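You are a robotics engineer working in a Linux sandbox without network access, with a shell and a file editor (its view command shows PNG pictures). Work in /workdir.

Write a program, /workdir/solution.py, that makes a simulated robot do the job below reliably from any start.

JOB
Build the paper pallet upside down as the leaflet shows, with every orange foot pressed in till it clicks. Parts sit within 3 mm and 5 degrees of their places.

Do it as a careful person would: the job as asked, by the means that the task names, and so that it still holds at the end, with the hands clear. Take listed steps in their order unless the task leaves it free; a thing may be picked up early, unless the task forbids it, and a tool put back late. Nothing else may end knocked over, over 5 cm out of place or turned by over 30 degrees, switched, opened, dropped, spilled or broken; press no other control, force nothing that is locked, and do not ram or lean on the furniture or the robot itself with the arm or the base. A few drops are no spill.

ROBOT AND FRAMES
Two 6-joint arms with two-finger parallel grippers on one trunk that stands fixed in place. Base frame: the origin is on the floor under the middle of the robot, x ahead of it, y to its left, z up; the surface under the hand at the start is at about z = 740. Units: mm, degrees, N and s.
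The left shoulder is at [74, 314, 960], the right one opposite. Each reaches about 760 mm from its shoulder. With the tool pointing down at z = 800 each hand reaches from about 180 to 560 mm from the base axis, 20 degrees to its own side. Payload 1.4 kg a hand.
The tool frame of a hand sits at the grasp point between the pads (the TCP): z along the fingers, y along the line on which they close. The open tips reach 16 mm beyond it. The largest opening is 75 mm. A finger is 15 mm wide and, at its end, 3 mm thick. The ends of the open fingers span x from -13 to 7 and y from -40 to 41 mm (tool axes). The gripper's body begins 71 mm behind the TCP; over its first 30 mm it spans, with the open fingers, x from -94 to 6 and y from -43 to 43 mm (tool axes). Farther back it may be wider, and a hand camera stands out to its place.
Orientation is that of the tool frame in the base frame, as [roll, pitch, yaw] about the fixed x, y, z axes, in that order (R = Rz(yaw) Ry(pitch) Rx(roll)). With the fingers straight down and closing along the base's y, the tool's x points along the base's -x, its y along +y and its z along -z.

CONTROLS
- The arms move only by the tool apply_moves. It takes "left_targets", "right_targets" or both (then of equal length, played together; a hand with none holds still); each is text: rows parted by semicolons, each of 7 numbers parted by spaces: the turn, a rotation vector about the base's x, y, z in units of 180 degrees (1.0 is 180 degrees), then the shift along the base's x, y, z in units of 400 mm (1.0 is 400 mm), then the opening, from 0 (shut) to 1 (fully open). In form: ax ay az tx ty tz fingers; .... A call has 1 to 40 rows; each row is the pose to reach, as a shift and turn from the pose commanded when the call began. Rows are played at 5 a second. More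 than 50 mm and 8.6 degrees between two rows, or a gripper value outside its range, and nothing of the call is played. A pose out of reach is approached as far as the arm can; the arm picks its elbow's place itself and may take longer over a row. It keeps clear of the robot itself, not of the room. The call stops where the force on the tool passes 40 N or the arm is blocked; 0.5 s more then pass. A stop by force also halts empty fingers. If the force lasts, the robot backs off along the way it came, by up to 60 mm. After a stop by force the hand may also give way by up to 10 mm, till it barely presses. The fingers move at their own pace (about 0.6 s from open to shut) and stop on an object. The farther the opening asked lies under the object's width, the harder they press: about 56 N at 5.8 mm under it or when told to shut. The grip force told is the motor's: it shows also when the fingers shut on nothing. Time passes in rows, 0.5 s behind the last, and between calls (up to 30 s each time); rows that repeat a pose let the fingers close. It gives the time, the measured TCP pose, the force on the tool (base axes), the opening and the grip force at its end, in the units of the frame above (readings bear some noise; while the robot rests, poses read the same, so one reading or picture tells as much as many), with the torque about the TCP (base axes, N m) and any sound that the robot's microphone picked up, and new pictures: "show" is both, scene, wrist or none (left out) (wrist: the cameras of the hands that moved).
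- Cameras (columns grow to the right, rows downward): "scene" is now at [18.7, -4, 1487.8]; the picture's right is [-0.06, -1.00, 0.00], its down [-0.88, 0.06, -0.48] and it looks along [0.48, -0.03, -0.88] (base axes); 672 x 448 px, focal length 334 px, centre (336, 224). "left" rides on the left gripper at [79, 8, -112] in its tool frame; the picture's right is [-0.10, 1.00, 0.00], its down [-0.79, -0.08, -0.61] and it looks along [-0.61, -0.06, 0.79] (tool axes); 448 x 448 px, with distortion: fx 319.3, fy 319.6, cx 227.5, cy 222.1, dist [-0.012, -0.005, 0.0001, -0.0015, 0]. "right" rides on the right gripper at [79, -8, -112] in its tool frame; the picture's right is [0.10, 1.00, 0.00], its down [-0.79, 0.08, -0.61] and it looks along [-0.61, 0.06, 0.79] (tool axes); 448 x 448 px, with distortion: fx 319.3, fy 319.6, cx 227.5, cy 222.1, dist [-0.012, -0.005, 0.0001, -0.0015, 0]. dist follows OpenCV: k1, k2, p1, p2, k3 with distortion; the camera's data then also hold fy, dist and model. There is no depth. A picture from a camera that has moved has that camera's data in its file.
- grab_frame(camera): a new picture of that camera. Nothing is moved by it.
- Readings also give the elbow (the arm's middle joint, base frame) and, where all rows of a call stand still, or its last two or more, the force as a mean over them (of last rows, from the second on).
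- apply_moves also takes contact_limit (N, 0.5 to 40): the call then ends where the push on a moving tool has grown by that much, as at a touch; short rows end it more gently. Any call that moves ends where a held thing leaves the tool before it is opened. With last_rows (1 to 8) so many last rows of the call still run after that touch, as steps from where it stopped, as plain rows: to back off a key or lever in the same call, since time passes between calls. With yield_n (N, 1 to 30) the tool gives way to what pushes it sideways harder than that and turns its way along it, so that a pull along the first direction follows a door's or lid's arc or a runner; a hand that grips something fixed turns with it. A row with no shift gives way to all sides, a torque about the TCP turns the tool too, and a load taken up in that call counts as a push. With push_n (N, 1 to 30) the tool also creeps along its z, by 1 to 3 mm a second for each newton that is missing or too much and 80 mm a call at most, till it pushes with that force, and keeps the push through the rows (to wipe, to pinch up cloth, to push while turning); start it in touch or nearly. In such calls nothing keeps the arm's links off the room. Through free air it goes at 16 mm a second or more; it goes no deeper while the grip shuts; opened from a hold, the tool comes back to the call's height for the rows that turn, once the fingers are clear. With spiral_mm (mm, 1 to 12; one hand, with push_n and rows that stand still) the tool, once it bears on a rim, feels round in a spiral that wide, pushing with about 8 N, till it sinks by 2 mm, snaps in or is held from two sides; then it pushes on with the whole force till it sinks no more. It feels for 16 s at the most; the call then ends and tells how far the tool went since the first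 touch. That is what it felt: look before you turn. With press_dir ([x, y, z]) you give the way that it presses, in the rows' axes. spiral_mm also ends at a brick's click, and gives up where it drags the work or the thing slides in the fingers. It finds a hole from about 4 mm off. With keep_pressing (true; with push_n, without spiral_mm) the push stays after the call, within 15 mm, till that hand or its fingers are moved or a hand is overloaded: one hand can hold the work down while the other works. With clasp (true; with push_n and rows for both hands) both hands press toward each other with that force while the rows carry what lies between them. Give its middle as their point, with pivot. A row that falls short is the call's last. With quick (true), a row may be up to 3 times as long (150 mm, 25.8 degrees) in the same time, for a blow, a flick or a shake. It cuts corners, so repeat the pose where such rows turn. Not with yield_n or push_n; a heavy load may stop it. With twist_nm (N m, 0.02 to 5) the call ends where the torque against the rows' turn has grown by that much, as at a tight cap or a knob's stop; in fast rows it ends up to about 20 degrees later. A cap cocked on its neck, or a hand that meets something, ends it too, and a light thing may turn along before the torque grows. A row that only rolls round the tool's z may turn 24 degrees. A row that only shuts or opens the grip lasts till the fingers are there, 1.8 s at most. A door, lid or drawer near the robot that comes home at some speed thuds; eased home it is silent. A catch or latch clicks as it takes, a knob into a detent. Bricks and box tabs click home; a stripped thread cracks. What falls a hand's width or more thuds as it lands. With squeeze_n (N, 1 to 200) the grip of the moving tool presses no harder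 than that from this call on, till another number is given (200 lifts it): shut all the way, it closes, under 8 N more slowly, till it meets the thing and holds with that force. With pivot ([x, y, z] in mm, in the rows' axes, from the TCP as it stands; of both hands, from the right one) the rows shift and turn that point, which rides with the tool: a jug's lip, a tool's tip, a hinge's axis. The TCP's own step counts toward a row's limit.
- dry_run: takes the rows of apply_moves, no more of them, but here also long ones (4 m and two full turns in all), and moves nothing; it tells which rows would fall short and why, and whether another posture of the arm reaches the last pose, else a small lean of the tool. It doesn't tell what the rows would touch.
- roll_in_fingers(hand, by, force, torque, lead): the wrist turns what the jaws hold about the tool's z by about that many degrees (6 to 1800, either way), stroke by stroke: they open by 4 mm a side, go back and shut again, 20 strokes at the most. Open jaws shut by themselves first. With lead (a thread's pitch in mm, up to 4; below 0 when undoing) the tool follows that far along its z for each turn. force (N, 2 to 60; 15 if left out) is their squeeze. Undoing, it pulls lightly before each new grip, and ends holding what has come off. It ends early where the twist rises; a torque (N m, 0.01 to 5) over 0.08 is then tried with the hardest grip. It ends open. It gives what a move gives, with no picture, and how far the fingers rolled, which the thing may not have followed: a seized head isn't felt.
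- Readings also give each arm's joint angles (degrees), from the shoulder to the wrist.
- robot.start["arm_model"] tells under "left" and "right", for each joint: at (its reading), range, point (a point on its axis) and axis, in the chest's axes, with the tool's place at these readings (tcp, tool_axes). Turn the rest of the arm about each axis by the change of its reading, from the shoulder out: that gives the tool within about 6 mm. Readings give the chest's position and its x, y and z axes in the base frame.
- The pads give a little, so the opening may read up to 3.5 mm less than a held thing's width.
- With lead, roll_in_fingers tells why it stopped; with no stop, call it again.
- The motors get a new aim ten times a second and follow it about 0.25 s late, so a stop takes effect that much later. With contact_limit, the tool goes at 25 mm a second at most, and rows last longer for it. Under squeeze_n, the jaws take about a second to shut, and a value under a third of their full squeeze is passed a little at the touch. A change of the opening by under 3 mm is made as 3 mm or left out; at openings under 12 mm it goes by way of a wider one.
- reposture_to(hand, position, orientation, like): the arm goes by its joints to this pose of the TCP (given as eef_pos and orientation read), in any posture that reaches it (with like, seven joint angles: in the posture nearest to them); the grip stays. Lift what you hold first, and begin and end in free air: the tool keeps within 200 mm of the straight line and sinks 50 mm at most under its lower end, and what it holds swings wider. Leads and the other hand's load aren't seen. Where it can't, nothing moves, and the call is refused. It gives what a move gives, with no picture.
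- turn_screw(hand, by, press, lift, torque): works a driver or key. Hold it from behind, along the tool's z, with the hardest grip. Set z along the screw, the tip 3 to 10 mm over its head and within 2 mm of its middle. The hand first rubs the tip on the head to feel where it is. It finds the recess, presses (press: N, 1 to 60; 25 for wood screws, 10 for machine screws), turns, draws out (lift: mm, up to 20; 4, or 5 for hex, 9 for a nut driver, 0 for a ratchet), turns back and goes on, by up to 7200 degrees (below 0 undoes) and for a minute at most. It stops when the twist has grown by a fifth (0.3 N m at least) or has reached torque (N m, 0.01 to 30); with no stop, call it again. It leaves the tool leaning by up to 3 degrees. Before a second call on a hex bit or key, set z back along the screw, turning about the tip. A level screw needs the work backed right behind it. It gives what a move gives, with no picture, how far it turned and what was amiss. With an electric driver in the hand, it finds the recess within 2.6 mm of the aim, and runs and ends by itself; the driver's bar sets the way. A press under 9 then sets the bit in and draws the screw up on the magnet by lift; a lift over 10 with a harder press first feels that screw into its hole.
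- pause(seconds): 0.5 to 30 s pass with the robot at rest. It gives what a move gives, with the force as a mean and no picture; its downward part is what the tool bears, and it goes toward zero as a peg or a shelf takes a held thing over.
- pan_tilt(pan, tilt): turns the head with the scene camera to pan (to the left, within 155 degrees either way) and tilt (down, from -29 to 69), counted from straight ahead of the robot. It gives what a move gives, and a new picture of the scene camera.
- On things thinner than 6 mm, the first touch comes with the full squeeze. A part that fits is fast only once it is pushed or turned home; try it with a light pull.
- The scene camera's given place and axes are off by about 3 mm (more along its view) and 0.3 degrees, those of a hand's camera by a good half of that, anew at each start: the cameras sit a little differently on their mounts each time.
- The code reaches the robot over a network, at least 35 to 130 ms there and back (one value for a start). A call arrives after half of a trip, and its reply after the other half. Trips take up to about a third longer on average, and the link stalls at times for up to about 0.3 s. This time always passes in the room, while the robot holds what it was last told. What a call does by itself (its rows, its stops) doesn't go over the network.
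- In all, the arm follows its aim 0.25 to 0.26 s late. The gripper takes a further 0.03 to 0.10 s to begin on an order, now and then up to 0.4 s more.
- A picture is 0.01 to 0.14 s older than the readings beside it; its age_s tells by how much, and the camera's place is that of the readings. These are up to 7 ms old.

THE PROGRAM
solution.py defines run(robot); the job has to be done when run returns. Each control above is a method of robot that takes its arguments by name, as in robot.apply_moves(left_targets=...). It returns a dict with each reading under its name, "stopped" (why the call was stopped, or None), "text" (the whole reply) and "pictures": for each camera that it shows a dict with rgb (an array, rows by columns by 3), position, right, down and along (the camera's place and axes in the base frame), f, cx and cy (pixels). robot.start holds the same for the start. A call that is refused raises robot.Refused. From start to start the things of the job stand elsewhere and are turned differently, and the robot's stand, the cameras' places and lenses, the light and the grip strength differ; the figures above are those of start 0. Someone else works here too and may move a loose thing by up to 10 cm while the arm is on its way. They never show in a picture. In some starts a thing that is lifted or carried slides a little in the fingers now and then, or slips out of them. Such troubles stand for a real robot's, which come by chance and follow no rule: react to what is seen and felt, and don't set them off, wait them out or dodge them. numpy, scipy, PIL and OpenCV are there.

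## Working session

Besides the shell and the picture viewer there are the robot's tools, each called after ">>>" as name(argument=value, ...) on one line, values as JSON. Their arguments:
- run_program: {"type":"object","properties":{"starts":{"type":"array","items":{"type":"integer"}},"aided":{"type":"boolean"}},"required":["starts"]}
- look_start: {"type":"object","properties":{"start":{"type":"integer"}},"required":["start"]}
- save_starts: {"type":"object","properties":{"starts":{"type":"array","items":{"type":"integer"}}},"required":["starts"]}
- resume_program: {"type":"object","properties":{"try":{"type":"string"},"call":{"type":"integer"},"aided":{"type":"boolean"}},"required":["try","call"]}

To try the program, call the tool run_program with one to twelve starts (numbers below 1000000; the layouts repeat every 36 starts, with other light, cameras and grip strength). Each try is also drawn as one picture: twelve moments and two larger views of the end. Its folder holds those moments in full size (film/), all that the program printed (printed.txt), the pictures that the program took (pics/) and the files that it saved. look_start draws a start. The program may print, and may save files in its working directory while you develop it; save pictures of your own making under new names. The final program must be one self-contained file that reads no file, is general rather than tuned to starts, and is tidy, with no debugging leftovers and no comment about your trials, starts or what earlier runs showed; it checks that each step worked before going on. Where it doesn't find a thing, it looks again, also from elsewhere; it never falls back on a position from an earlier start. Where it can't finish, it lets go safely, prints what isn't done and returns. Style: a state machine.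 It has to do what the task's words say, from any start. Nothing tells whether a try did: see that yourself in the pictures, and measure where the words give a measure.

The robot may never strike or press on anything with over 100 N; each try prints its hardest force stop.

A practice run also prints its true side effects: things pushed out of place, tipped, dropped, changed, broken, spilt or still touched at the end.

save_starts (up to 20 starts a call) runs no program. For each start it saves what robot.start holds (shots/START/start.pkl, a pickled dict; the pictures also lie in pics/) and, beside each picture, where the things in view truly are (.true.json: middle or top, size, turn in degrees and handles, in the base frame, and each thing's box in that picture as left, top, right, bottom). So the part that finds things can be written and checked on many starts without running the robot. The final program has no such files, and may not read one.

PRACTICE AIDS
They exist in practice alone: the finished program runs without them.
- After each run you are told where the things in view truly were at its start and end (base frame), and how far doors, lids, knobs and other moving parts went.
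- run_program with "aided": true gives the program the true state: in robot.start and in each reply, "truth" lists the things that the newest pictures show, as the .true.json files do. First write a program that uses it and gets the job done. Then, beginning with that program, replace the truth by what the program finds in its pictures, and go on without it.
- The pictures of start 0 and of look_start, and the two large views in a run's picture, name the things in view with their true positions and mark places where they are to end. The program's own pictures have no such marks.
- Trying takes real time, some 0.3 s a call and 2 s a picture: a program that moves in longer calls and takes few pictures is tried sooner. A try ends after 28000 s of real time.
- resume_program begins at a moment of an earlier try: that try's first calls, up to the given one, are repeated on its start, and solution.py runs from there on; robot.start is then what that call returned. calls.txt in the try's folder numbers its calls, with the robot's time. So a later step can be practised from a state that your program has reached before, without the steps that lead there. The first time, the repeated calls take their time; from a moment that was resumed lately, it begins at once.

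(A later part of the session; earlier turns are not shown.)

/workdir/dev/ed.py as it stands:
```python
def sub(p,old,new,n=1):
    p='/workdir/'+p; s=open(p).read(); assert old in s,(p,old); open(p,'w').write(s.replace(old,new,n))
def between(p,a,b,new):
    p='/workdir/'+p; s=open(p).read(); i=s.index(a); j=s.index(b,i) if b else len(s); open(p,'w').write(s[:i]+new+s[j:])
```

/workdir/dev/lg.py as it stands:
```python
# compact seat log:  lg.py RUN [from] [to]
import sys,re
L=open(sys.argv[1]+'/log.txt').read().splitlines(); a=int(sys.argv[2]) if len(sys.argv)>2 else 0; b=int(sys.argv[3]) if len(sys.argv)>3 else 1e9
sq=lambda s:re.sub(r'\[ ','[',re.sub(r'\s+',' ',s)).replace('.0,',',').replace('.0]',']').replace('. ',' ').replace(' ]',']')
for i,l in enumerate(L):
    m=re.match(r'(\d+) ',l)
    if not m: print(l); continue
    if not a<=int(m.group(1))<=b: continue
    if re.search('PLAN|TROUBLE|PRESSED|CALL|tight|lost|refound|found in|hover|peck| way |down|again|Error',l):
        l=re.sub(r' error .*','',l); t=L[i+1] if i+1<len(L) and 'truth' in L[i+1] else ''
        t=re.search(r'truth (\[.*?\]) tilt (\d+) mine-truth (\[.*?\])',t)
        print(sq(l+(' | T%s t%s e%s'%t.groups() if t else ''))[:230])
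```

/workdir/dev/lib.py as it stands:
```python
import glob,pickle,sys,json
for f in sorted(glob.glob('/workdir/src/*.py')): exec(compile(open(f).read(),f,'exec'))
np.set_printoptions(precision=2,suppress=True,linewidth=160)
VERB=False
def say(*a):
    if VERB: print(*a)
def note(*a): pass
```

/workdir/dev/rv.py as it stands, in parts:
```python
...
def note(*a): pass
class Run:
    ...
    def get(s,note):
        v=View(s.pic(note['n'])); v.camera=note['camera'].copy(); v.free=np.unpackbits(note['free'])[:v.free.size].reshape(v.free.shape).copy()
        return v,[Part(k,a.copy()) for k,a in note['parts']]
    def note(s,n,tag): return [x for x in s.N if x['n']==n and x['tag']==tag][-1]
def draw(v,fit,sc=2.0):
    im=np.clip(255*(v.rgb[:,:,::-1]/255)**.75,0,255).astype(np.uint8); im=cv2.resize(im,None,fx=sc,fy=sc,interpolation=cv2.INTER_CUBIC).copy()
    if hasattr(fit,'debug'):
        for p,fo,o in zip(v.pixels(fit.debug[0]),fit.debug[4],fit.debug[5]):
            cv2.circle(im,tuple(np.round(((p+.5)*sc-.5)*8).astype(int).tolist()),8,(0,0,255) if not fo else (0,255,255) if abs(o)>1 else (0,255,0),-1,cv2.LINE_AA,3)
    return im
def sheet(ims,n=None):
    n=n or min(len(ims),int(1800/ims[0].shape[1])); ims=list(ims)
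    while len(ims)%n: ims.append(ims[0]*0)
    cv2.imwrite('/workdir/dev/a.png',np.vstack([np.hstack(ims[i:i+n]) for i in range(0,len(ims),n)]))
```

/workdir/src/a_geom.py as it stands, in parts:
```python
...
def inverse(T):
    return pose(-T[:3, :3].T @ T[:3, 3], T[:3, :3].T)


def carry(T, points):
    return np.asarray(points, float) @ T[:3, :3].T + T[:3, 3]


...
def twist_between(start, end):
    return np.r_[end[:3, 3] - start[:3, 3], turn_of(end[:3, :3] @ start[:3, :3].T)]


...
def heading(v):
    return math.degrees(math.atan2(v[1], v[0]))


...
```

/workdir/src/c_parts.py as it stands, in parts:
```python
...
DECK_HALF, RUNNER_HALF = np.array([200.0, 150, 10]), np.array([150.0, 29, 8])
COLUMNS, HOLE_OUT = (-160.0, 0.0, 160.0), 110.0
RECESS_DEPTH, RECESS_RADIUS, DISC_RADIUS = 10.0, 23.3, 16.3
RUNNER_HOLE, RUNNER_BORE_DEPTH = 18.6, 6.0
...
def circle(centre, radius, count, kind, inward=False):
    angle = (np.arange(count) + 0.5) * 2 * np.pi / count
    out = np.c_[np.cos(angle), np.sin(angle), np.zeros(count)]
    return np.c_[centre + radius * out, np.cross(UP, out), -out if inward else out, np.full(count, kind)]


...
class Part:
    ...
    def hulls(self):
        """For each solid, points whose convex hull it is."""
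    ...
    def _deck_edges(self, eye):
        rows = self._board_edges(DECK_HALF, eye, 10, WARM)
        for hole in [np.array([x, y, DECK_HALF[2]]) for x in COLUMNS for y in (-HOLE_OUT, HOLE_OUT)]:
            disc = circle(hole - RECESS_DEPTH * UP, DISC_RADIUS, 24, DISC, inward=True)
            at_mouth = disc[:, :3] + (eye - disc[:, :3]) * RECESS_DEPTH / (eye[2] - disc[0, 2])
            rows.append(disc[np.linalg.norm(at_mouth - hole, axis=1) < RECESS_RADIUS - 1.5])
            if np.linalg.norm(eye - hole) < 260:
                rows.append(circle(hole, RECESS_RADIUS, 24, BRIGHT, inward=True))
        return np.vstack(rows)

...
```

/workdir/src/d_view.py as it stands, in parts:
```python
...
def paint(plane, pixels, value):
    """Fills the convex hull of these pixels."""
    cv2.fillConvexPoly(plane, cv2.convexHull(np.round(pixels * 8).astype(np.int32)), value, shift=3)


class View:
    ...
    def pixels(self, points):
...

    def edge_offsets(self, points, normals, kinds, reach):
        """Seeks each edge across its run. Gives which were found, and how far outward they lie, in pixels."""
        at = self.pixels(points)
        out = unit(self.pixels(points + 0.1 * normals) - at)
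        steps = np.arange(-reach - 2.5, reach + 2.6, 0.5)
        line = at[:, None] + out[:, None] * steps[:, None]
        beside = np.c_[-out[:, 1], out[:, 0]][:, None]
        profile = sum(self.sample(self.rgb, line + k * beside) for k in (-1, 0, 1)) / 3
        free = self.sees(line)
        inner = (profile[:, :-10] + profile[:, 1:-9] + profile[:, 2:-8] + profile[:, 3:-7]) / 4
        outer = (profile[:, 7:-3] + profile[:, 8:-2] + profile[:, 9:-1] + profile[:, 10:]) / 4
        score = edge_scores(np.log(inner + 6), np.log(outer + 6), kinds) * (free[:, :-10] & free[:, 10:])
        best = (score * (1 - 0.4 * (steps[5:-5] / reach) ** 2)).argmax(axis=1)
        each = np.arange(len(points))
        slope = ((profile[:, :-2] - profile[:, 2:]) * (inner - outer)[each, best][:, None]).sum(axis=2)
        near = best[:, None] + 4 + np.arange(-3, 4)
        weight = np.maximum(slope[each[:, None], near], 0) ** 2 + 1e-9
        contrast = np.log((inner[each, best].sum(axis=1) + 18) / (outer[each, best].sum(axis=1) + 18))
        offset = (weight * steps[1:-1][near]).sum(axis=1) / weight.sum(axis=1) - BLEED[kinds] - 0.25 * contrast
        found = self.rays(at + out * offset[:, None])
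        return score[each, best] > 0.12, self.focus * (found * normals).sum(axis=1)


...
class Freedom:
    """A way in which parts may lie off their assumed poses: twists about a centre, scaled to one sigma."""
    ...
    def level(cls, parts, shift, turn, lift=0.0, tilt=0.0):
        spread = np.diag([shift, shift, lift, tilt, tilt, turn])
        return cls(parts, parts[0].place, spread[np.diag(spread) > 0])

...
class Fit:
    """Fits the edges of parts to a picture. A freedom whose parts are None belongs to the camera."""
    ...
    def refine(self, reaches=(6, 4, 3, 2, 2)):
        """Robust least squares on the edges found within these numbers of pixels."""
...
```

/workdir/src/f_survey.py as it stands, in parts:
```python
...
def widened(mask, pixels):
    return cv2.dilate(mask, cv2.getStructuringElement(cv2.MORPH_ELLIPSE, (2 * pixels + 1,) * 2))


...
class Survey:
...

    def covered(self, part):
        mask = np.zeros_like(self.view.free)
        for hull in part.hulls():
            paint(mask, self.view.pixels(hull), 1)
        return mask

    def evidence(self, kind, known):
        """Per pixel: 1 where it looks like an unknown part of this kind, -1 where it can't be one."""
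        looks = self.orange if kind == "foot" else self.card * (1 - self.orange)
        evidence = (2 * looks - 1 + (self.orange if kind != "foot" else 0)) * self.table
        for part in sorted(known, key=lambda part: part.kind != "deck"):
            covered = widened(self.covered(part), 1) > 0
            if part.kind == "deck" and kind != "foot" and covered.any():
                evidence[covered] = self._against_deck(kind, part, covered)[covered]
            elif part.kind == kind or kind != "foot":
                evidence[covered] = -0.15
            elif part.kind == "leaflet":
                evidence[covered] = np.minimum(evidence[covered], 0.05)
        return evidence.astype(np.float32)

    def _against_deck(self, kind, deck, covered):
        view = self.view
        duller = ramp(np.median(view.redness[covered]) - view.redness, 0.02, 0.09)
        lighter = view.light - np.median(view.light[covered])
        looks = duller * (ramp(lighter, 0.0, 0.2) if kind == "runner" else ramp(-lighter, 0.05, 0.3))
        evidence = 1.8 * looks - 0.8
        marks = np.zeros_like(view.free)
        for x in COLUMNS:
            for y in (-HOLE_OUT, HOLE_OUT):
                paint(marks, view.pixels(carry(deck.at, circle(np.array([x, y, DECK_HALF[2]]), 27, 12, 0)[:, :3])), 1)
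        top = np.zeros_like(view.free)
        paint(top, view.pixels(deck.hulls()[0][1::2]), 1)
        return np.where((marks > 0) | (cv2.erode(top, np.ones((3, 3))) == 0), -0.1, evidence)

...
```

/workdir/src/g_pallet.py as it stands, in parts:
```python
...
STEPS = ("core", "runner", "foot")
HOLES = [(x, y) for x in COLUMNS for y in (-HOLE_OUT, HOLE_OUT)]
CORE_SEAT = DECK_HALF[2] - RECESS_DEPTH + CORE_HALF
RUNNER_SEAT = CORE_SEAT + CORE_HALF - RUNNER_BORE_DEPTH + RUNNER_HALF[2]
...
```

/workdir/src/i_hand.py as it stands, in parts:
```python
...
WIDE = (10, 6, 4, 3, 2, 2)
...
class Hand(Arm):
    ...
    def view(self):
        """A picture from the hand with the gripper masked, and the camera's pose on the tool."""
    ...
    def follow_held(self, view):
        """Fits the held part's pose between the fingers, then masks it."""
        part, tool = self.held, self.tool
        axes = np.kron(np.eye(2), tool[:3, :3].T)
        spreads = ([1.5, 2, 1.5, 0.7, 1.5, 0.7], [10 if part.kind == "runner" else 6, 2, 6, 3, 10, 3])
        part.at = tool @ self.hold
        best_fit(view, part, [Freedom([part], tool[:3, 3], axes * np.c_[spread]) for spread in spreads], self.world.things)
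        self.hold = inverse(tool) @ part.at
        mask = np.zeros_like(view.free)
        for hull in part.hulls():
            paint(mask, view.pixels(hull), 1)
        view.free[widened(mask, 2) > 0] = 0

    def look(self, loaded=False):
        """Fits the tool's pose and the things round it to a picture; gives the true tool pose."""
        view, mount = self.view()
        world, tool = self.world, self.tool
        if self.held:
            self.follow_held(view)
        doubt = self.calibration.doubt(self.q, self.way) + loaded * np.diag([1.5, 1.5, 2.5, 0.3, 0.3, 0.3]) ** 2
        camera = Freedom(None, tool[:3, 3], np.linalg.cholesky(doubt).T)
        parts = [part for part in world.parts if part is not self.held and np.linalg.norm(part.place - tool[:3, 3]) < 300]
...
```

>>> run_program(starts=[0,1,2,8,9,12,14,18], aided=true)

```text
start 0: the program ran to its end; ended at 1106 s after 593 calls; force stops 0; side effects: none; picture: runs/021_start0/film.png
truly, at the start (base frame, mm): pallet deck middle [468.0, -40.0, 750.0], turned -93.0 degrees; pallet core middle [314.0, 221.0, 770.0], turned 81.0 degrees; pallet core middle [288.0, 304.0, 770.0], turned 159.0 degrees; pallet core middle [381.0, 387.0, 770.0], turned 161.0 degrees; pallet core middle [370.0, 297.0, 770.0], turned -54.0 degrees; pallet core middle [478.0, 524.0, 770.0], turned -45.0 degrees; pallet core middle [548.0, 345.0, 770.0], turned -180.0 degrees; pallet runner middle [432.0, -293.0, 748.0], turned -90.0 degrees; pallet runner middle [464.0, -391.0, 748.0], turned -89.0 degrees; pallet foot middle [514.0, 221.0, 781.0], turned -81.0 degrees; pallet foot middle [764.0, 262.0, 761.0], turned -40.0 degrees; pallet foot middle [448.0, 383.0, 761.0], turned 170.0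 degrees; pallet foot middle [587.0, 256.0, 761.0], turned -177.0 degrees; pallet foot middle [764.0, 421.0, 761.0], turned 125.0 degrees; pallet foot middle [661.0, 462.0, 761.0], turned 138.0 degrees
truly, at the end (base frame, mm): pallet deck middle [470.0, -39.0, 750.0], turned -93.0 degrees; pallet core middle [370.0, 128.0, 780.0], turned -126.0 degrees; pallet core middle [360.0, -32.0, 780.0], turned -67.0 degrees; pallet core middle [581.0, -44.0, 780.0], turned 177.0 degrees; pallet runner middle [461.0, -198.0, 812.0], turned -94.0 degrees; pallet runner middle [470.0, -38.0, 812.0], turned -93.0 degrees; pallet runner middle [479.0, 122.0, 812.0], turned 87.0 degrees; pallet foot middle [369.0, 127.0, 791.0], turned -101.0 degrees; pallet foot middle [571.0, -204.0, 791.0], turned 46.0 degrees; pallet foot middle [589.0, 117.0, 791.0], turned -164.0 degrees; pallet foot middle [352.0, -192.0, 791.0], turned 92.0 degrees; pallet foot middle [783.0, 434.0, 761.0], turned 33.0 degrees; pallet foot middle [360.0, -32.0, 793.0], turned 107.0 degrees
Trouble: a runner does not go in
Trouble: a runner does not go in
Trouble: a runner does not go in
Trouble: the fingers missed a foot
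Not done: 1 of the foot parts not in place, 6 feet not clicked in
calls 593 robot s 1104.8 real s 629 cpu 40

start 1: the program ran to its end; ended at 1468 s after 790 calls; force stops 0; side effects: none; picture: runs/021_start1/film.png
truly, at the start (base frame, mm): pallet deck middle [467.0, 18.0, 750.0], turned -91.0 degrees; pallet core middle [509.0, 267.0, 770.0], turned -13.0 degrees; pallet core middle [396.0, 374.0, 770.0], turned -68.0 degrees; pallet core middle [325.0, 287.0, 770.0], turned -48.0 degrees; pallet core middle [599.0, 298.0, 770.0], turned -91.0 degrees; pallet core middle [815.0, 311.0, 770.0], turned 147.0 degrees; pallet core middle [679.0, 232.0, 770.0], turned -147.0 degrees; pallet runner middle [474.0, -246.0, 748.0], turned -91.0 degrees; pallet runner middle [523.0, -344.0, 748.0], turned -84.0 degrees; pallet runner middle [487.0, -495.0, 748.0], turned 74.0 degrees; pallet foot middle [671.0, 154.0, 761.0], turned 49.0 degrees; pallet foot middle [504.0, 479.0, 761.0], turned 1.0 degrees; pallet foot middle [565.0, 360.0, 761.0], turned -97.0 degrees; pallet foot middle [380.0, 557.0, 761.0], turned 64.0 degrees; pallet foot middle [686.0, 312.0, 761.0], turned 134.0 degrees; pallet foot middle [691.0, 516.0, 761.0], turned -7.0 degrees
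truly, at the end (base frame, mm): pallet deck middle [475.0, 20.0, 750.0], turned -92.0 degrees; pallet core middle [578.0, -145.0, 780.0], turned -172.0 degrees; pallet core middle [585.0, 15.0, 780.0], turned -168.0 degrees; pallet runner middle [469.0, -141.0, 812.0], turned -92.0 degrees; pallet runner middle [475.0, 19.0, 812.0], turned -93.0 degrees; pallet runner middle [483.0, 180.0, 812.0], turned 87.0 degrees; pallet foot middle [591.0, 175.0, 791.0], turned 110.0 degrees; pallet foot middle [578.0, -145.0, 791.0], turned 31.0 degrees; pallet foot middle [372.0, 184.0, 791.0], turned 63.0 degrees; pallet foot middle [358.0, -136.0, 791.0], turned -170.0 degrees; pallet foot middle [585.0, 15.0, 791.0], turned 125.0 degrees; pallet foot middle [365.0, 24.0, 791.0], turned -79.0 degrees
Trouble: a runner does not go in
Trouble: a runner does not go in
Trouble: a runner does not go in
The pallet is built, and all six feet clicked.
calls 790 robot s 1468.1 real s 827 cpu 48

start 2: the program ran to its end; ended at 922 s after 507 calls; force stops 0; side effects: none; picture: runs/021_start2/film.png
truly, at the start (base frame, mm): pallet deck middle [458.0, 64.0, 750.0], turned -93.0 degrees; pallet core middle [341.0, 575.0, 770.0], turned -90.0 degrees; pallet core middle [352.0, 416.0, 770.0], turned 63.0 degrees; pallet core middle [327.0, 498.0, 770.0], turned -100.0 degrees; pallet core middle [521.0, 352.0, 770.0], turned 73.0 degrees; pallet core middle [595.0, 577.0, 770.0], turned -139.0 degrees; pallet runner middle [470.0, -196.0, 748.0], turned -88.0 degrees; pallet runner middle [540.0, -281.0, 748.0], turned -89.0 degrees; pallet foot middle [300.0, 331.0, 761.0], turned 173.0 degrees; pallet foot middle [410.0, 416.0, 761.0], turned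 -166.0 degrees; pallet foot middle [663.0, 375.0, 761.0], turned 135.0 degrees; pallet foot middle [440.0, 589.0, 761.0], turned -24.0 degrees; pallet foot middle [659.0, 262.0, 761.0], turned -132.0 degrees; pallet foot middle [517.0, 455.0, 761.0], turned -141.0 degrees
truly, at the end (base frame, mm): pallet deck middle [459.0, 64.0, 750.0], turned -93.0 degrees; pallet core middle [570.0, 58.0, 780.0], turned 172.0 degrees; pallet core middle [561.0, -101.0, 780.0], turned 92.0 degrees; pallet runner middle [468.0, 224.0, 812.0], turned -93.0 degrees; pallet runner middle [451.0, -95.0, 812.0], turned -93.0 degrees; pallet runner middle [460.0, 64.0, 812.0], turned -93.0 degrees; pallet foot middle [340.0, -89.0, 791.0], turned 151.0 degrees; pallet foot middle [578.0, 218.0, 791.0], turned 89.0 degrees; pallet foot middle [560.0, -101.0, 791.0], turned 127.0 degrees; pallet foot middle [349.0, 70.0, 791.0], turned 130.0 degrees; pallet foot middle [358.0, 230.0, 791.0], turned -120.0 degrees; pallet foot middle [569.0, 58.0, 791.0], turned 100.0 degrees
Trouble: the fingers missed a core
Trouble: a core is not where it was
Trouble: the right arm stopped: stopped in row 7 (right hand): the held thing left the tool; the commanded pose is now the measured one
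The pallet is built, and all six feet clicked.
calls 507 robot s 921.8 real s 492 cpu 31

start 8: the program ran to its end; ended at 1367 s after 740 calls; force stops 0; side effects: none; picture: runs/021_start8/film.png
truly, at the start (base frame, mm): pallet deck middle [525.0, -30.0, 750.0], turned -90.0 degrees; pallet core middle [336.0, 51.0, 770.0], turned -86.0 degrees; pallet core middle [375.0, 307.0, 770.0], turned 69.0 degrees; pallet core middle [420.0, 474.0, 770.0], turned 155.0 degrees; pallet core middle [704.0, 220.0, 770.0], turned -68.0 degrees; pallet core middle [352.0, 464.0, 770.0], turned -177.0 degrees; pallet core middle [486.0, 234.0, 770.0], turned -28.0 degrees; pallet runner middle [485.0, -293.0, 748.0], turned -93.0 degrees; pallet runner middle [535.0, -388.0, 748.0], turned -85.0 degrees; pallet foot middle [463.0, 391.0, 761.0], turned 101.0 degrees; pallet foot middle [569.0, 370.0, 761.0], turned 26.0 degrees; pallet foot middle [572.0, 238.0, 761.0], turned 136.0 degrees; pallet foot middle [731.0, 102.0, 761.0], turned 179.0 degrees; pallet foot middle [707.0, 313.0, 761.0], turned -20.0 degrees
truly, at the end (base frame, mm): pallet deck middle [531.0, -26.0, 750.0], turned -91.0 degrees; pallet core middle [641.0, -28.0, 780.0], turned 157.0 degrees; pallet core middle [644.0, 131.0, 780.0], turned -22.0 degrees; pallet runner middle [534.0, 134.0, 812.0], turned -91.0 degrees; pallet runner middle [532.0, -26.0, 812.0], turned -91.0 degrees; pallet runner middle [529.0, -186.0, 812.0], turned 89.0 degrees; pallet foot middle [643.0, 132.0, 791.0], turned 151.0 degrees; pallet foot middle [421.0, -25.0, 791.0], turned 94.0 degrees; pallet foot middle [638.0, -188.0, 791.0], turned 67.0 degrees; pallet foot middle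 [418.0, -185.0, 791.0], turned 69.0 degrees; pallet foot middle [640.0, -28.0, 793.0], turned 73.0 degrees; pallet foot middle [423.0, 135.0, 791.0], turned -53.0 degrees
Trouble: a core is not where it was
Trouble: a runner does not go in
Trouble: a runner does not go in
Trouble: the left arm stopped: stopped in row 1 (left hand): the held thing left the tool; the commanded pose is now the measured one
Not done: 1 feet not clicked in
calls 740 robot s 1366.6 real s 787 cpu 52

start 9: the program ran to its end; ended at 881 s after 493 calls; force stops 0; side effects: none; picture: runs/021_start9/film.png
truly, at the start (base frame, mm): pallet deck middle [375.0, -30.0, 750.0], turned -90.0 degrees; pallet core middle [273.0, 387.0, 770.0], turned -78.0 degrees; pallet core middle [203.0, 464.0, 770.0], turned -5.0 degrees; pallet core middle [590.0, 475.0, 770.0], turned -36.0 degrees; pallet core middle [210.0, 252.0, 770.0], turned 171.0 degrees; pallet core middle [421.0, 329.0, 770.0], turned -117.0 degrees; pallet core middle [586.0, 216.0, 770.0], turned 74.0 degrees; pallet runner middle [391.0, -289.0, 748.0], turned -86.0 degrees; pallet runner middle [371.0, -388.0, 748.0], turned -91.0 degrees; pallet runner middle [397.0, -535.0, 748.0], turned -120.0 degrees; pallet foot middle [293.0, 520.0, 761.0], turned -2.0 degrees; pallet foot middle [363.0, 439.0, 761.0], turned 118.0 degrees; pallet foot middle [328.0, 285.0, 761.0], turned -6.0 degrees; pallet foot middle [461.0, 223.0, 761.0], turned -123.0 degrees; pallet foot middle [654.0, 364.0, 761.0], turned 11.0 degrees; pallet foot middle [530.0, 364.0, 761.0], turned 65.0 degrees
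truly, at the end (base frame, mm): pallet deck middle [376.0, -30.0, 750.0], turned -90.0 degrees; pallet core middle [266.0, 130.0, 780.0], turned -93.0 degrees; pallet core middle [486.0, 131.0, 780.0], turned -125.0 degrees; pallet core middle [266.0, -30.0, 780.0], turned 180.0 degrees; pallet core middle [266.0, -190.0, 780.0], turned 16.0 degrees; pallet runner middle [376.0, -189.0, 812.0], turned -90.0 degrees; pallet runner middle [376.0, -30.0, 812.0], turned -90.0 degrees; pallet runner middle [377.0, 130.0, 812.0], turned -90.0 degrees; pallet foot middle [266.0, -190.0, 791.0], turned 98.0 degrees; pallet foot middle [486.0, -190.0, 791.0], turned 7.0 degrees; pallet foot middle [486.0, 130.0, 791.0], turned -102.0 degrees; pallet foot middle [486.0, -30.0, 791.0], turned 166.0 degrees; pallet foot middle [266.0, -30.0, 791.0], turned 161.0 degrees; pallet foot middle [266.0, 130.0, 791.0], turned 92.0 degrees
The pallet is built, and all six feet clicked.
calls 493 robot s 880.7 real s 469 cpu 27

start 12: the program ran to its end; ended at 1150 s after 636 calls; force stops 0; side effects: none; picture: runs/021_start12/film.png
truly, at the start (base frame, mm): pallet deck middle [409.0, 78.0, 750.0], turned -90.0 degrees; pallet core middle [232.0, 334.0, 770.0], turned 64.0 degrees; pallet core middle [289.0, 552.0, 770.0], turned 10.0 degrees; pallet core middle [412.0, 403.0, 770.0], turned -151.0 degrees; pallet core middle [460.0, 620.0, 770.0], turned -62.0 degrees; pallet core middle [370.0, 548.0, 770.0], turned 54.0 degrees; pallet runner middle [467.0, -198.0, 748.0], turned -89.0 degrees; pallet runner middle [450.0, -292.0, 748.0], turned -92.0 degrees; pallet runner middle [547.0, -383.0, 748.0], turned 89.0 degrees; pallet foot middle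 [622.0, 92.0, 761.0], turned -132.0 degrees; pallet foot middle [602.0, 374.0, 761.0], turned 136.0 degrees; pallet foot middle [457.0, 332.0, 761.0], turned 76.0 degrees; pallet foot middle [675.0, 467.0, 761.0], turned -88.0 degrees; pallet foot middle [312.0, 461.0, 761.0], turned -10.0 degrees; pallet foot middle [483.0, 504.0, 761.0], turned 133.0 degrees
truly, at the end (base frame, mm): pallet deck middle [410.0, 77.0, 750.0], turned -90.0 degrees; pallet core middle [521.0, -83.0, 780.0], turned -57.0 degrees; pallet core middle [521.0, 78.0, 780.0], turned -126.0 degrees; pallet runner middle [411.0, 237.0, 812.0], turned -90.0 degrees; pallet runner middle [411.0, 78.0, 812.0], turned -90.0 degrees; pallet runner middle [411.0, -83.0, 812.0], turned 90.0 degrees; pallet foot middle [300.0, -83.0, 791.0], turned 7.0 degrees; pallet foot middle [520.0, 77.0, 791.0], turned 98.0 degrees; pallet foot middle [300.0, 237.0, 791.0], turned 129.0 degrees; pallet foot middle [300.0, 77.0, 791.0], turned -155.0 degrees; pallet foot middle [520.0, -83.0, 791.0], turned 158.0 degrees; pallet foot middle [520.0, 237.0, 791.0], turned 140.0 degrees
The pallet is built, and all six feet clicked.
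calls 636 robot s 1149.7 real s 630 cpu 45

start 14: the program ran to its end; ended at 834 s after 437 calls; force stops 0; side effects: none; picture: runs/021_start14/film.png
truly, at the start (base frame, mm): pallet deck middle [475.0, -80.0, 750.0], turned -90.0 degrees; pallet core middle [270.0, 61.0, 770.0], turned -72.0 degrees; pallet core middle [443.0, 335.0, 770.0], turned -83.0 degrees; pallet core middle [298.0, 368.0, 770.0], turned 91.0 degrees; pallet core middle [468.0, 184.0, 770.0], turned 170.0 degrees; pallet core middle [369.0, 329.0, 770.0], turned 19.0 degrees; pallet core middle [545.0, 236.0, 770.0], turned -91.0 degrees; pallet runner middle [451.0, -353.0, 748.0], turned -90.0 degrees; pallet runner middle [561.0, -443.0, 748.0], turned 91.0 degrees; pallet foot middle [361.0, 195.0, 761.0], turned -115.0 degrees; pallet foot middle [484.0, 479.0, 761.0], turned -106.0 degrees; pallet foot middle [530.0, 319.0, 761.0], turned 133.0 degrees; pallet foot middle [670.0, 200.0, 761.0], turned -118.0 degrees; pallet foot middle [682.0, 297.0, 761.0], turned 15.0 degrees; pallet foot middle [761.0, 372.0, 761.0], turned -10.0 degrees
truly, at the end (base frame, mm): pallet deck middle [480.0, -77.0, 750.0], turned -91.0 degrees; pallet core middle [367.0, -236.0, 780.0], turned -150.0 degrees; pallet core middle [370.0, -75.0, 780.0], turned -129.0 degrees; pallet core middle [373.0, 86.0, 780.0], turned -148.0 degrees; pallet core middle [593.0, 82.0, 780.0], turned 127.0 degrees; pallet core middle [587.0, -239.0, 780.0], turned -151.0 degrees; pallet core middle [589.0, -78.0, 780.0], turned -156.0 degrees; pallet runner middle [442.0, -408.0, 748.0], turned -57.0 degrees; pallet runner middle [558.0, -588.0, 748.0], turned -60.0 degrees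; pallet runner middle [370.0, -559.0, 748.0], turned 102.0 degrees; pallet foot middle [361.0, 195.0, 761.0], turned -115.0 degrees; pallet foot middle [484.0, 479.0, 761.0], turned -106.0 degrees; pallet foot middle [530.0, 319.0, 761.0], turned 133.0 degrees; pallet foot middle [670.0, 200.0, 761.0], turned -118.0 degrees; pallet foot middle [682.0, 297.0, 761.0], turned 15.0 degrees; pallet foot middle [761.0, 372.0, 761.0], turned -10.0 degrees
Trouble: a runner does not go in
Trouble: a runner does not go in
Trouble: a runner does not go in
Trouble: a runner does not go in
Trouble: a runner is not where it was
Trouble: a runner is not where it was
Trouble: a runner is not where it was
Trouble: a runner is not where it was
Not done: 3 of the runner parts not in place, 6 of the foot parts not in place, 6 feet not clicked in
calls 437 robot s 834.3 real s 502 cpu 27

start 18: the program ran to its end; ended at 986 s after 521 calls; force stops 0; side effects: none; picture: runs/021_start18/film.png
truly, at the start (base frame, mm): pallet deck middle [526.0, -91.0, 750.0], turned -87.0 degrees; pallet core middle [345.0, 199.0, 770.0], turned -169.0 degrees; pallet core middle [555.0, 341.0, 770.0], turned -84.0 degrees; pallet core middle [488.0, 447.0, 770.0], turned 178.0 degrees; pallet core middle [661.0, 286.0, 770.0], turned -73.0 degrees; pallet core middle [428.0, 193.0, 770.0], turned 85.0 degrees; pallet core middle [648.0, 183.0, 770.0], turned -93.0 degrees; pallet runner middle [540.0, -351.0, 748.0], turned -92.0 degrees; pallet runner middle [525.0, -431.0, 748.0], turned -90.0 degrees; pallet runner middle [531.0, -558.0, 748.0], turned 71.0 degrees; pallet foot middle [575.0, 452.0, 761.0], turned 175.0 degrees; pallet foot middle [353.0, 430.0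, 761.0], turned -26.0 degrees; pallet foot middle [389.0, 346.0, 761.0], turned 99.0 degrees; pallet foot middle [725.0, 451.0, 761.0], turned 128.0 degrees; pallet foot middle [772.0, 206.0, 761.0], turned 96.0 degrees; pallet foot middle [504.0, 211.0, 761.0], turned 146.0 degrees
truly, at the end (base frame, mm): pallet deck middle [526.0, -91.0, 750.0], turned -87.0 degrees; pallet core middle [629.0, 74.0, 780.0], turned -88.0 degrees; pallet core middle [422.0, -256.0, 780.0], turned -128.0 degrees; pallet core middle [636.0, -86.0, 780.0], turned -78.0 degrees; pallet runner middle [526.0, -91.0, 812.0], turned -88.0 degrees; pallet runner middle [519.0, 69.0, 812.0], turned -87.0 degrees; pallet runner middle [532.0, -251.0, 812.0], turned 93.0 degrees; pallet foot middle [628.0, 74.0, 793.0], turned 99.0 degrees; pallet foot middle [416.0, -96.0, 793.0], turned 132.0 degrees; pallet foot middle [423.0, -255.0, 791.0], turned 105.0 degrees; pallet foot middle [641.0, -245.0, 793.0], turned 114.0 degrees; pallet foot middle [767.0, 143.0, 761.0], turned -89.0 degrees; pallet foot middle [409.0, 65.0, 791.0], turned 115.0 degrees
Trouble: the deck is not where it was
Trouble: the deck is not where it was
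Trouble: the left arm stopped: stopped in row 8 (left hand): the arm was blocked; the commanded pose is now the measured one
Not done: 1 of the foot parts not in place, 6 feet not clicked in
calls 521 robot s 985.0 real s 489 cpu 32
```

```bash
cd /workdir; python dev/lg.py runs/021_start14 135 440 | cut -c1-190 | awk '/hover/{h++; if(h%3!=1) next} {print}' | head -70
```

```text
139 == set_down
143 down [-1 1.4 -0.5 0.3 -0.2 0.1] -0.6
147 PLAN core right [384.1 1.5 790] -> [585.6 -239.5 780] slot a16 l-24 s0 k0 0.5
157 way [-1 -0.2 0] [0.9 -0.1 -0.4]
159 hover 0 miss [-12.5 -1.7 -10.7 -0.5 2 -0] | T[567, -242, 791] t2 e[3.2 0 -3.6]
165 hover 3 miss [1.4 0.8 1.7 -0.4 0.2 -0] | T[581, -240, 800] t10 e[2.2 0.5 -0.3]
167 peck 3 [4 -0.3 -1.4 0.8 1.3 -0] [-1.4 -1.4] [-4.9 -1.1 0.9] | T[585, -240, 780] t1 e[4.2 -0.1 -1.4]
172 PLAN runner right [561.1 -442.4 748] -> [474.2 80.2 812] slot a-30 l-36 s0 k0 2.6
182 way [-0 -1 -0.] [0 -1 -0.]
188 hover 2 miss [-0.6 -0.4 -1.8 -0.2 0.3 -0.1] | T[478, 76, 822] t7 e[-3.1 1.3 1.2]
190 peck 2 [1.3 1.8 7.1 1.1 -0 0.3] [7 7.2] [-6.6 -6.4 2.6] | T[479, 81, 818] t1 e[-2.1 0.9 1.1]
194 peck 3 [0.4 1.1 7.4 0.8 -0.1 0.2] [7.3 7.5] [-6.2 -4.8 3.5] | T[480, 80, 818] t0 e[-3.7 1.1 1.4]
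198 peck 4 [2.8 -0.7 6.9 0.8 -0.1 0.2] [6.7 7] [-5.5 -6.4 2.9] | T[483, 78, 818] t0 e[-4.1 1.4 0.9]
200 hover 5 miss [1.3 -0 0.9 0.2 0 0.1] | T[481, 77, 825] t8 e[-3.6 0.7 0.9]
204 peck 6 [1.5 -0 7.6 0.7 -0.4 0.2] [6.9 8.3] [-4.8 -6 2.9] | T[482, 79, 819] t0 e[-3.1 2 0.6]
208 hover 8 miss [0.7 0 0.9 -0 0.1 0.2] | T[481, 78, 825] t7 e[-2.9 0.8 0.8]
210 peck 8 [2 0 6.9 0.4 -0.1 0.3] [6.8 7] [-6.6 -6.3 3] | T[483, 80, 818] t0 e[-3.4 1.1 0.9]
216 hover 11 miss [-0 -0.7 -0.4 -0.1 0.3 -0.2] | T[481, 77, 824] t7 e[-3.5 1 0.6]
218 peck 11 [0.6 0.8 7.1 1 -0.2 0.3] [6.7 7.5] [-6.2 -6.2 2.8] | T[481, 81, 818] t0 e[-2.8 0.8 1.1]
222 TROUBLE a runner does not go in
229 down [-0.5 -3 0.1 -0.5 -0.2 -0.5] -0.3
233 PLAN runner right [451.2 -353.8 748] -> [476.3 80.2 812] slot a-30 l-36 s0 k0 2.6
243 way [-0 -1 -0.] [0 -1 -0.]
245 hover 0 miss [2.4 -2.1 1.4 0.1 -0.5 -0.5] | T[482, 75, 826] t8 e[-2.5 1.6 0.3]
249 peck 1 [0.6 1.6 6.7 0.6 -0.2 0.2] [6.3 7] [-6.3 -7.5 2.5] | T[481, 81, 818] t1 e[-3.1 1.6 0.7]
253 peck 2 [-0.6 1.7 7.1 0.5 -0.2 0.3] [6.8 7.4] [-6.5 -6.6 1.7] | T[481, 81, 818] t1 e[-2.9 1.8 1.1]
255 hover 3 miss [1.4 0.5 2.2 -0 -0.1 -0.1] | T[483, 78, 826] t8 e[-3 1.2 1.2]
259 peck 4 [1.8 0.7 6.8 0.9 -0.2 0.1] [6.5 7.2] [-5.3 -5.4 1.9] | T[483, 80, 818] t1 e[-2.7 1.8 0.8]
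263 hover 6 miss [1.7 1.2 0.4 0.4 0.2 0.1] | T[484, 78, 824] t9 e[-3.6 1.8 1.4]
267 peck 7 [2.4 0.2 7 0.4 -0.2 0.1] [6.6 7.3] [-6.7 -5.9 2.6] | T[485, 80, 818] t0 e[-3.9 1.3 1]
271 peck 8 [0.9 -0.4 6.9 0.3 -0.2 0.2] [6.5 7.4] [-5.6 -7 3.2] | T[483, 79, 818] t1 e[-3.3 1.6 0.9]
273 hover 9 miss [-1.1 0.4 0.4 0 -0.1 -0.1] | T[482, 78, 824] t8 e[-4.3 1.1 1.4]
279 peck 11 [-0.6 -0.9 7.2 0.3 -0.3 0.3] [6.6 7.7] [-5.7 -7.6 3] | T[483, 79, 818] t0 e[-4.5 2.2 1.2]
281 hover 12 miss [0.7 0.9 0.6 -0.1 0.3 -0.1] | T[484, 79, 824] t8 e[-4.2 1.6 1.5]
285 peck 13 [1.8 -0.6 7.4 0.6 -0.5 -0.1] [6.4 8.4] [-6.7 -7 3.2] | T[485, 79, 819] t1 e[-3.1 2.4 0.4]
285 TROUBLE a runner does not go in
292 down [1.7 -0.6 0 -0.6 -0.5 0.2] -0.6
296 PLAN runner right [399 -532.2 748] -> [479.9 81.8 812] slot a-30 l-36 s0 k0 3.7
306 way [-0 -1 -0.] [0 -1 -0.]
310 hover 1 miss [-0.9 -0.5 1.1 -0 0.1 0.2] | T[483, 78, 825] t8 e[-3.8 1.3 1]
312 peck 1 [-0.4 -0 6.6 0.8 -0.2 0.2] [6.3 7] [-6.2 -7.1 3.1] | T[483, 80, 818] t0 e[-3.3 2 0.6]
318 peck 3 [2.4 -1.4 6.6 0.8 -0.2 -0.1] [6.2 7] [-4.7 -6.3 2.6] | T[486, 79, 818] t1 e[-3.3 1.7 0.6]
320 hover 4 miss [0.6 0.7 0.1 -0.1 0.2 0.2] | T[485, 79, 824] t8 e[-4.1 1.4 1]
324 peck 5 [0.4 -0.7 7 0.6 -0.3 -0] [6.4 7.7] [-5.5 -6.7 3.4] | T[485, 80, 818] t0 e[-4.3 1.3 1]
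328 hover 7 miss [-0.2 -0.8 -0 0.3 0.3 -0] | T[486, 77, 823] t8 e[-5.7 1.9 1.9]
330 peck 7 [1.9 -2.3 6.5 0.5 -0.3 -0.1] [5.9 7] [-5.4 -6.8 3] | T[487, 78, 818] t0 e[-4.7 1.7 0.5]
336 hover 10 miss [-0.8 -0.4 -0.9 -0.1 0.6 -0] | T[485, 78, 823] t8 e[-5.1 1.3 1.1]
338 peck 10 [2.4 -1 6.7 0.4 -0.2 -0.1] [6.3 7.1] [-6.5 -7.5 3.2] | T[487, 80, 818] t0 e[-4.1 1 0.7]
344 peck 12 [1.2 -0.7 7.3 0.5 -0.4 -0] [6.5 8.1] [-6.1 -6.5 2.5] | T[486, 80, 818] t0 e[-3.3 2.3 1.3]
346 hover 13 miss [-0.1 2.3 1.2 0.2 0.1 0.3] | T[486, 81, 825] t8 e[-4.5 2 1.2]
346 TROUBLE a runner does not go in
353 down [0.3 -2.6 -0.3 -0.4 -0.2 -0.2] -1.0
357 PLAN runner right [427.7 -393.4 748] -> [480.1 81.8 812] slot a-30 l-36 s0 k0 3.7
367 way [-0 -1 -0.] [0 -1 -0.]
373 peck 1 [1.9 -0.6 6.9 0.9 -0.4 0.1] [6.1 7.7] [-6.7 -7.3 3.4] | T[486, 80, 818] t1 e[-2.6 2.4 0.9]
375 hover 2 miss [0.9 -0.7 0.4 -0.2 0.4 0.2] | T[486, 78, 825] t8 e[-3.5 2 0.3]
381 peck 4 [1.1 1.3 6.4 0.8 -0.3 0] [6 6.9] [-5.9 -6.6 4.2] | T[486, 82, 818] t1 e[-3.4 2.3 0.4]
383 hover 5 miss [0.2 1.5 0 0.1 0.3 0.1] | T[485, 80, 824] t8 e[-3.3 2.2 1]
389 peck 7 [3.3 0.2 6.7 0.9 -0.2 -0.2] [6.3 7.1] [-5.5 -7 3.1] | T[488, 81, 818] t1 e[-3.3 2.2 0.7]
391 hover 8 miss [-0.1 0.5 0.2 -0.2 0.3 0] | T[485, 79, 824] t8 e[-3.7 2.2 1.2]
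393 peck 8 [0.8 0.4 6.7 0.8 -0.4 0.2] [6 7.4] [-6.1 -6.5 3.5] | T[486, 81, 818] t1 e[-3.8 2.5 0.7]
399 peck 10 [2.6 0.1 6.6 1 -0.3 -0] [6.1 7.1] [-5.6 -6.7 2.9] | T[488, 81, 818] t1 e[-3.9 2.2 0.6]
401 hover 11 miss [-0.5 -0.3 -1.2 -0.1 0.2 0.2] | T[485, 78, 823] t8 e[-4 2.4 0.8]
403 peck 11 [2.9 0.4 6.6 0.5 -0.2 0.1] [6.1 7] [-5.8 -6 3.3] | T[489, 81, 818] t0 e[-3.5 2.5 0.6]
407 TROUBLE a runner does not go in
414 down [2.5 -2.1 -0.4 -0.2 -0.3 0.1] -0.9
418 PLAN runner right [559.4 -588.4 748] -> [481.7 82.3 812] slot a-30 l-45 s0 k0 4.6
420 refound 0.0 None
420 TROUBLE a runner is not where it was
423 found in slot runner [481.7 82.3 812] [65 45.1]
```

```bash
cd /workdir; cat > dev/q8.py <<'E'
exec(open('/workdir/dev/rv.py').read())
R=Run(sys.argv[1])
for n in map(int,sys.argv[2:]):
    T=R.C[n-1][2]['truth']; nt=R.note(n,'look'); dk=[a for k,a in nt['parts'] if k=='deck'][0]
    print(n,[(t['name'][7:9],t['centre'],t['yaw'],t['tilt']) for t in T if t['centre'][1]>40 and t['centre'][1]<120 or 'deck' in t['name']])
    p=R.note(n,'part'); print('   mine deck',dk[:2,3],round(heading(dk[:3,0]),2),'cores',[a[:2,3] for k,a in nt['parts'] if k=='core' and a[1,3]>40],'runner',(nt['camera']@inverse(p['camera'])@p['parts'][0][1])[:3,3],round(heading((nt['camera']@inverse(p['camera'])@p['parts'][0][1])[:3,0]),2))
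E
python dev/q8.py runs/021_start14 188 190 194 198 249 253; python dev/ov.py runs/021_start14 188,190,249 1.33
```

```text
188 [('de', [475.0, -80.0, 750.0], -90.0, 0), ('co', [366.0, 80.0, 780.0], -142.0, 0), ('co', [584.0, 80.0, 780.0], 141.0, 0), ('ru', [478.0, 76.0, 822.0], 90.0, 7)]
   mine deck [474.31 -79.79] 90.04 cores [array([365.12,  80.38]), array([584.54,  80.16])] runner [474.23  77.53 823.23] -0.21
190 [('de', [475.0, -80.0, 750.0], -90.0, 0), ('co', [367.0, 82.0, 781.0], -144.0, 3), ('co', [586.0, 82.0, 781.0], 140.0, 3), ('ru', [479.0, 81.0, 818.0], 90.0, 1)]
   mine deck [474.67 -79.62] 90.02 cores [array([365.54,  80.59]), array([584.96,  80.29])] runner [476.54  82.28 819.1 ] 0.24
194 [('de', [475.0, -80.0, 750.0], -90.0, 0), ('co', [367.0, 82.0, 781.0], -145.0, 2), ('co', [586.0, 82.0, 781.0], 138.0, 3), ('ru', [480.0, 80.0, 818.0], 90.0, 0)]
   mine deck [475.6  -79.39] 89.87 cores [array([366.87,  81.09]), array([586.29,  80.24])] runner [476.94  81.74 819.4 ] 0.02
198 [('de', [475.0, -80.0, 750.0], -90.0, 0), ('co', [366.0, 81.0, 780.0], -145.0, 0), ('co', [586.0, 81.0, 780.0], 138.0, 0), ('ru', [483.0, 78.0, 818.0], 90.0, 0)]
   mine deck [475.86 -79.2 ] 89.83 cores [array([367.24,  81.36]), array([586.66,  80.36])] runner [479.74  80.17 818.86] -0.11
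249 [('de', [476.0, -79.0, 750.0], -90.0, 0), ('co', [368.0, 83.0, 780.0], -146.0, 1), ('co', [588.0, 82.0, 781.0], 135.0, 3), ('ru', [481.0, 81.0, 818.0], -90.0, 1)]
   mine deck [476.26 -79.58] 89.76 cores [array([367.85,  81.12]), array([587.27,  79.82])] runner [478.15  82.04 818.69] -0.14
253 [('de', [477.0, -79.0, 750.0], -90.0, 0), ('co', [369.0, 83.0, 781.0], -147.0, 2), ('co', [588.0, 82.0, 781.0], 134.0, 3), ('ru', [481.0, 81.0, 818.0], -90.0, 1)]
   mine deck [477.27 -79.37] 89.64 cores [array([369.2 ,  81.56]), array([588.62,  79.79])] runner [478.32  82.41 819.06] -0.12
```

View /workdir/dev/a.png

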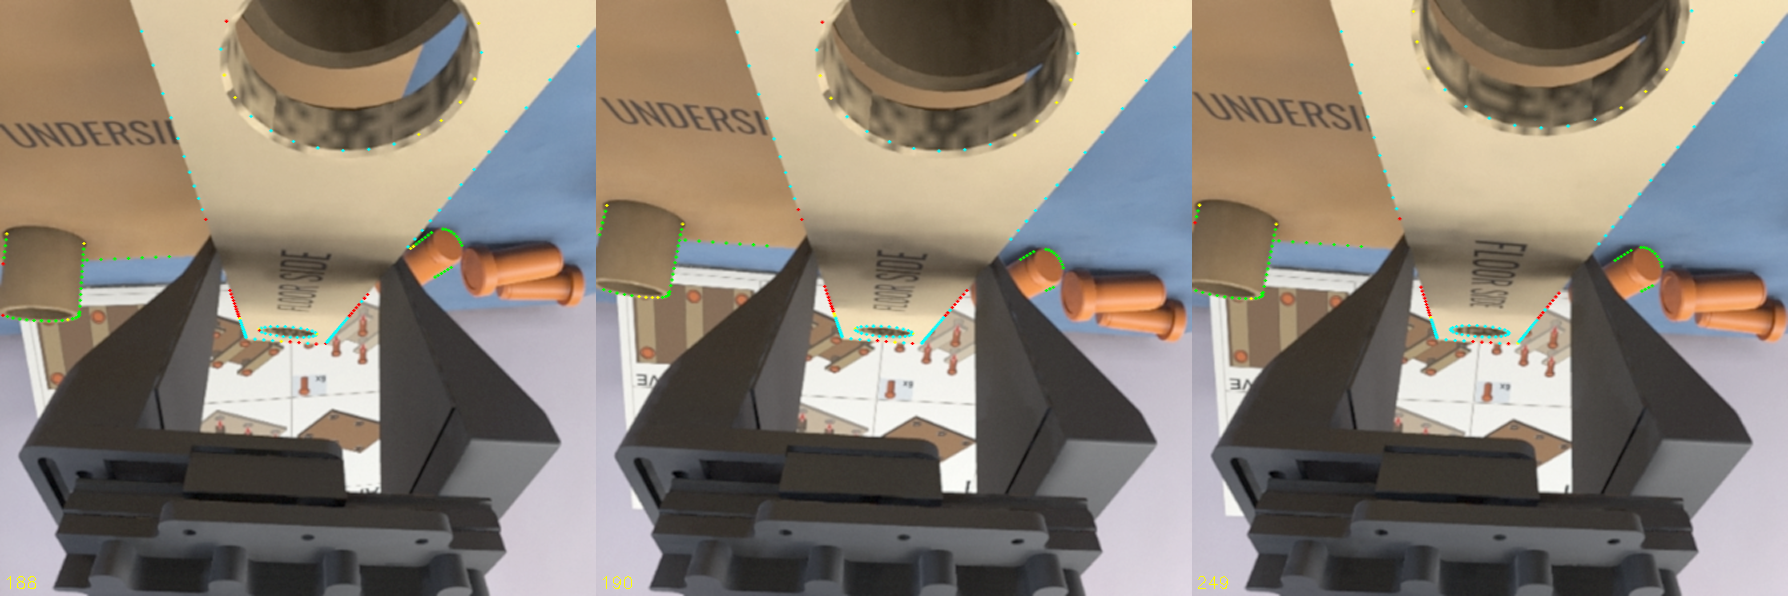

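```bash
cd /workdir; cat > /tmp/e.py <<'E'
exec(open('dev/ed.py').read())
between('src/i_hand.py','''        mask = np.zeros_like(view.free)
        for hull in part.hulls():''','    def look(self','''        view.free[widened(view.covered_by(part), 2) > 0] = 0

''')
sub('src/d_view.py','''    def edge_offsets(self''','''    def shape_of(self, hulls):
        """The mask of the pixels that these convex hulls cover."""
        mask = np.zeros_like(self.free)
        for hull in hulls:
            paint(mask, self.pixels(hull), 1)
        return mask

    def covered_by(self, part):
        """The mask of the pixels that a part covers; one can see through a runner's holes."""
        mask = self.shape_of(part.hulls())
        for x in (-HOLE_OUT, HOLE_OUT) if part.kind == "runner" else ():
            top, bottom = (self.shape_of([carry(part.at, circle(np.array([x, 0, z]), RUNNER_HOLE, 24, 0)[:, :3])])
                           for z in (RUNNER_HALF[2], RUNNER_BORE_DEPTH - RUNNER_HALF[2]))
            mask[(top & bottom) > 0] = 0
        return mask

    def edge_offsets(self''')
between('src/f_survey.py','    def covered(self, part):','    def evidence(self','')
sub('src/f_survey.py','widened(self.covered(part), 1)','widened(self.view.shape_of(part.hulls()), 1)')
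between('src/f_survey.py','        marks = np.zeros_like(view.free)','        return np.where((marks > 0)','''        marks = view.shape_of(carry(deck.at, circle(np.array([x, y, DECK_HALF[2]]), 27, 12, 0)[:, :3]) for x, y in HOLES)
        top = view.shape_of([deck.hulls()[0][1::2]])
''')
sub('src/g_pallet.py','HOLES = [(x, y) for x in COLUMNS for y in (-HOLE_OUT, HOLE_OUT)]\n','')
sub('src/c_parts.py','RECESS_DEPTH, RECESS_RADIUS','HOLES = [(x, y) for x in COLUMNS for y in (-HOLE_OUT, HOLE_OUT)]\nRECESS_DEPTH, RECESS_RADIUS')
sub('src/c_parts.py','[np.array([x, y, DECK_HALF[2]]) for x in COLUMNS for y in (-HOLE_OUT, HOLE_OUT)]','[np.array([x, y, DECK_HALF[2]]) for x, y in HOLES]')
E
python /tmp/e.py
cat > dev/q9.py <<'E'
exec(open('/workdir/dev/rv.py').read())
R=Run(sys.argv[1]); ims=[]
for n in map(int,sys.argv[2:]):
    pn=R.note(n,'part'); v,(ru,)=R.get(pn); v.free[widened(v.covered_by(ru),2)>0]=0
    rel=inverse(v.camera)@ru.at; nt=R.note(n,'look'); _,parts=R.get(nt); v.camera=nt['camera'].copy(); before=v.camera@rel
    cam=Freedom(None,before[:3,3],np.diag([1.5,1.5,1.5,.3,.3,.3]))
    f=Fit(v,parts,[cam]+[Freedom.level([p],.7,.3) for p in parts[1:]]).refine(WIDE)
    print(n,twist_between(before,v.camera@rel),[(p.kind[0],int(m),int(s),(p.place-a[:3,3])[:2]) for p,m,s,a in zip(parts,f.matched,f.shown,f.first_poses) if s]); ims.append(draw(v,f,1.33))
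sheet(ims[:3])
E
python dev/q9.py runs/021_start14 188 190 249 200 245 255 310 375
```

```text
188 [ 0.26 -0.65  0.25  0.06  0.09  0.14] [('d', 7, 8, array([0., 0.])), ('f', 23, 28, array([ 0.08, -0.11])), ('c', 15, 15, array([-0.25,  0.19])), ('c', 19, 22, array([-0.09, -0.07]))]
190 [-1.03 -1.62 -0.04  0.14 -0.15  0.39] [('d', 7, 7, array([0., 0.])), ('f', 20, 21, array([-0.16,  0.09])), ('c', 14, 17, array([0.49, 0.75])), ('c', 17, 19, array([-0.34, -0.49]))]
249 [ 0.06 -1.64  0.03  0.13  0.01  0.38] [('d', 7, 7, array([0., 0.])), ('f', 24, 24, array([-0.02, -0.12])), ('c', 11, 12, array([-0.05,  0.69])), ('c', 17, 18, array([-0.21, -0.21]))]
200 [ 0.89 -1.05  0.19  0.08  0.14  0.22] [('d', 7, 9, array([0., 0.])), ('f', 19, 22, array([ 0.11, -0.36])), ('c', 12, 12, array([-0.46, -0.01])), ('c', 14, 16, array([-0.02,  0.01]))]
245 [ 0.33 -1.52  0.03  0.08  0.05  0.3 ] [('d', 9, 9, array([0., 0.])), ('f', 31, 33, array([ 0.04, -0.21])), ('c', 4, 4, array([-0.23,  0.03])), ('c', 15, 18, array([-0.21, -0.25]))]
255 [ 1.26 -1.62  0.23  0.1   0.22  0.33] [('d', 7, 9, array([0., 0.])), ('f', 27, 30, array([ 0.19, -0.38])), ('c', 1, 1, array([-0.64,  0.09])), ('c', 15, 16, array([-0.01, -0.02]))]
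310 [ 1.31 -1.42  0.3   0.1   0.2   0.3 ] [('d', 6, 8, array([0., 0.])), ('f', 20, 27, array([ 0.19, -0.44])), ('c', 13, 14, array([-0.67,  0.05])), ('c', 14, 15, array([0.05, 0.07]))]
375 [-0.55  0.68  0.18 -0.06 -0.   -0.15] [('d', 6, 8, array([0., 0.])), ('f', 28, 30, array([-0.04,  0.1 ])), ('c', 4, 11, array([ 0.13, -0.25])), ('c', 15, 19, array([-0.02, -0.04]))]
```

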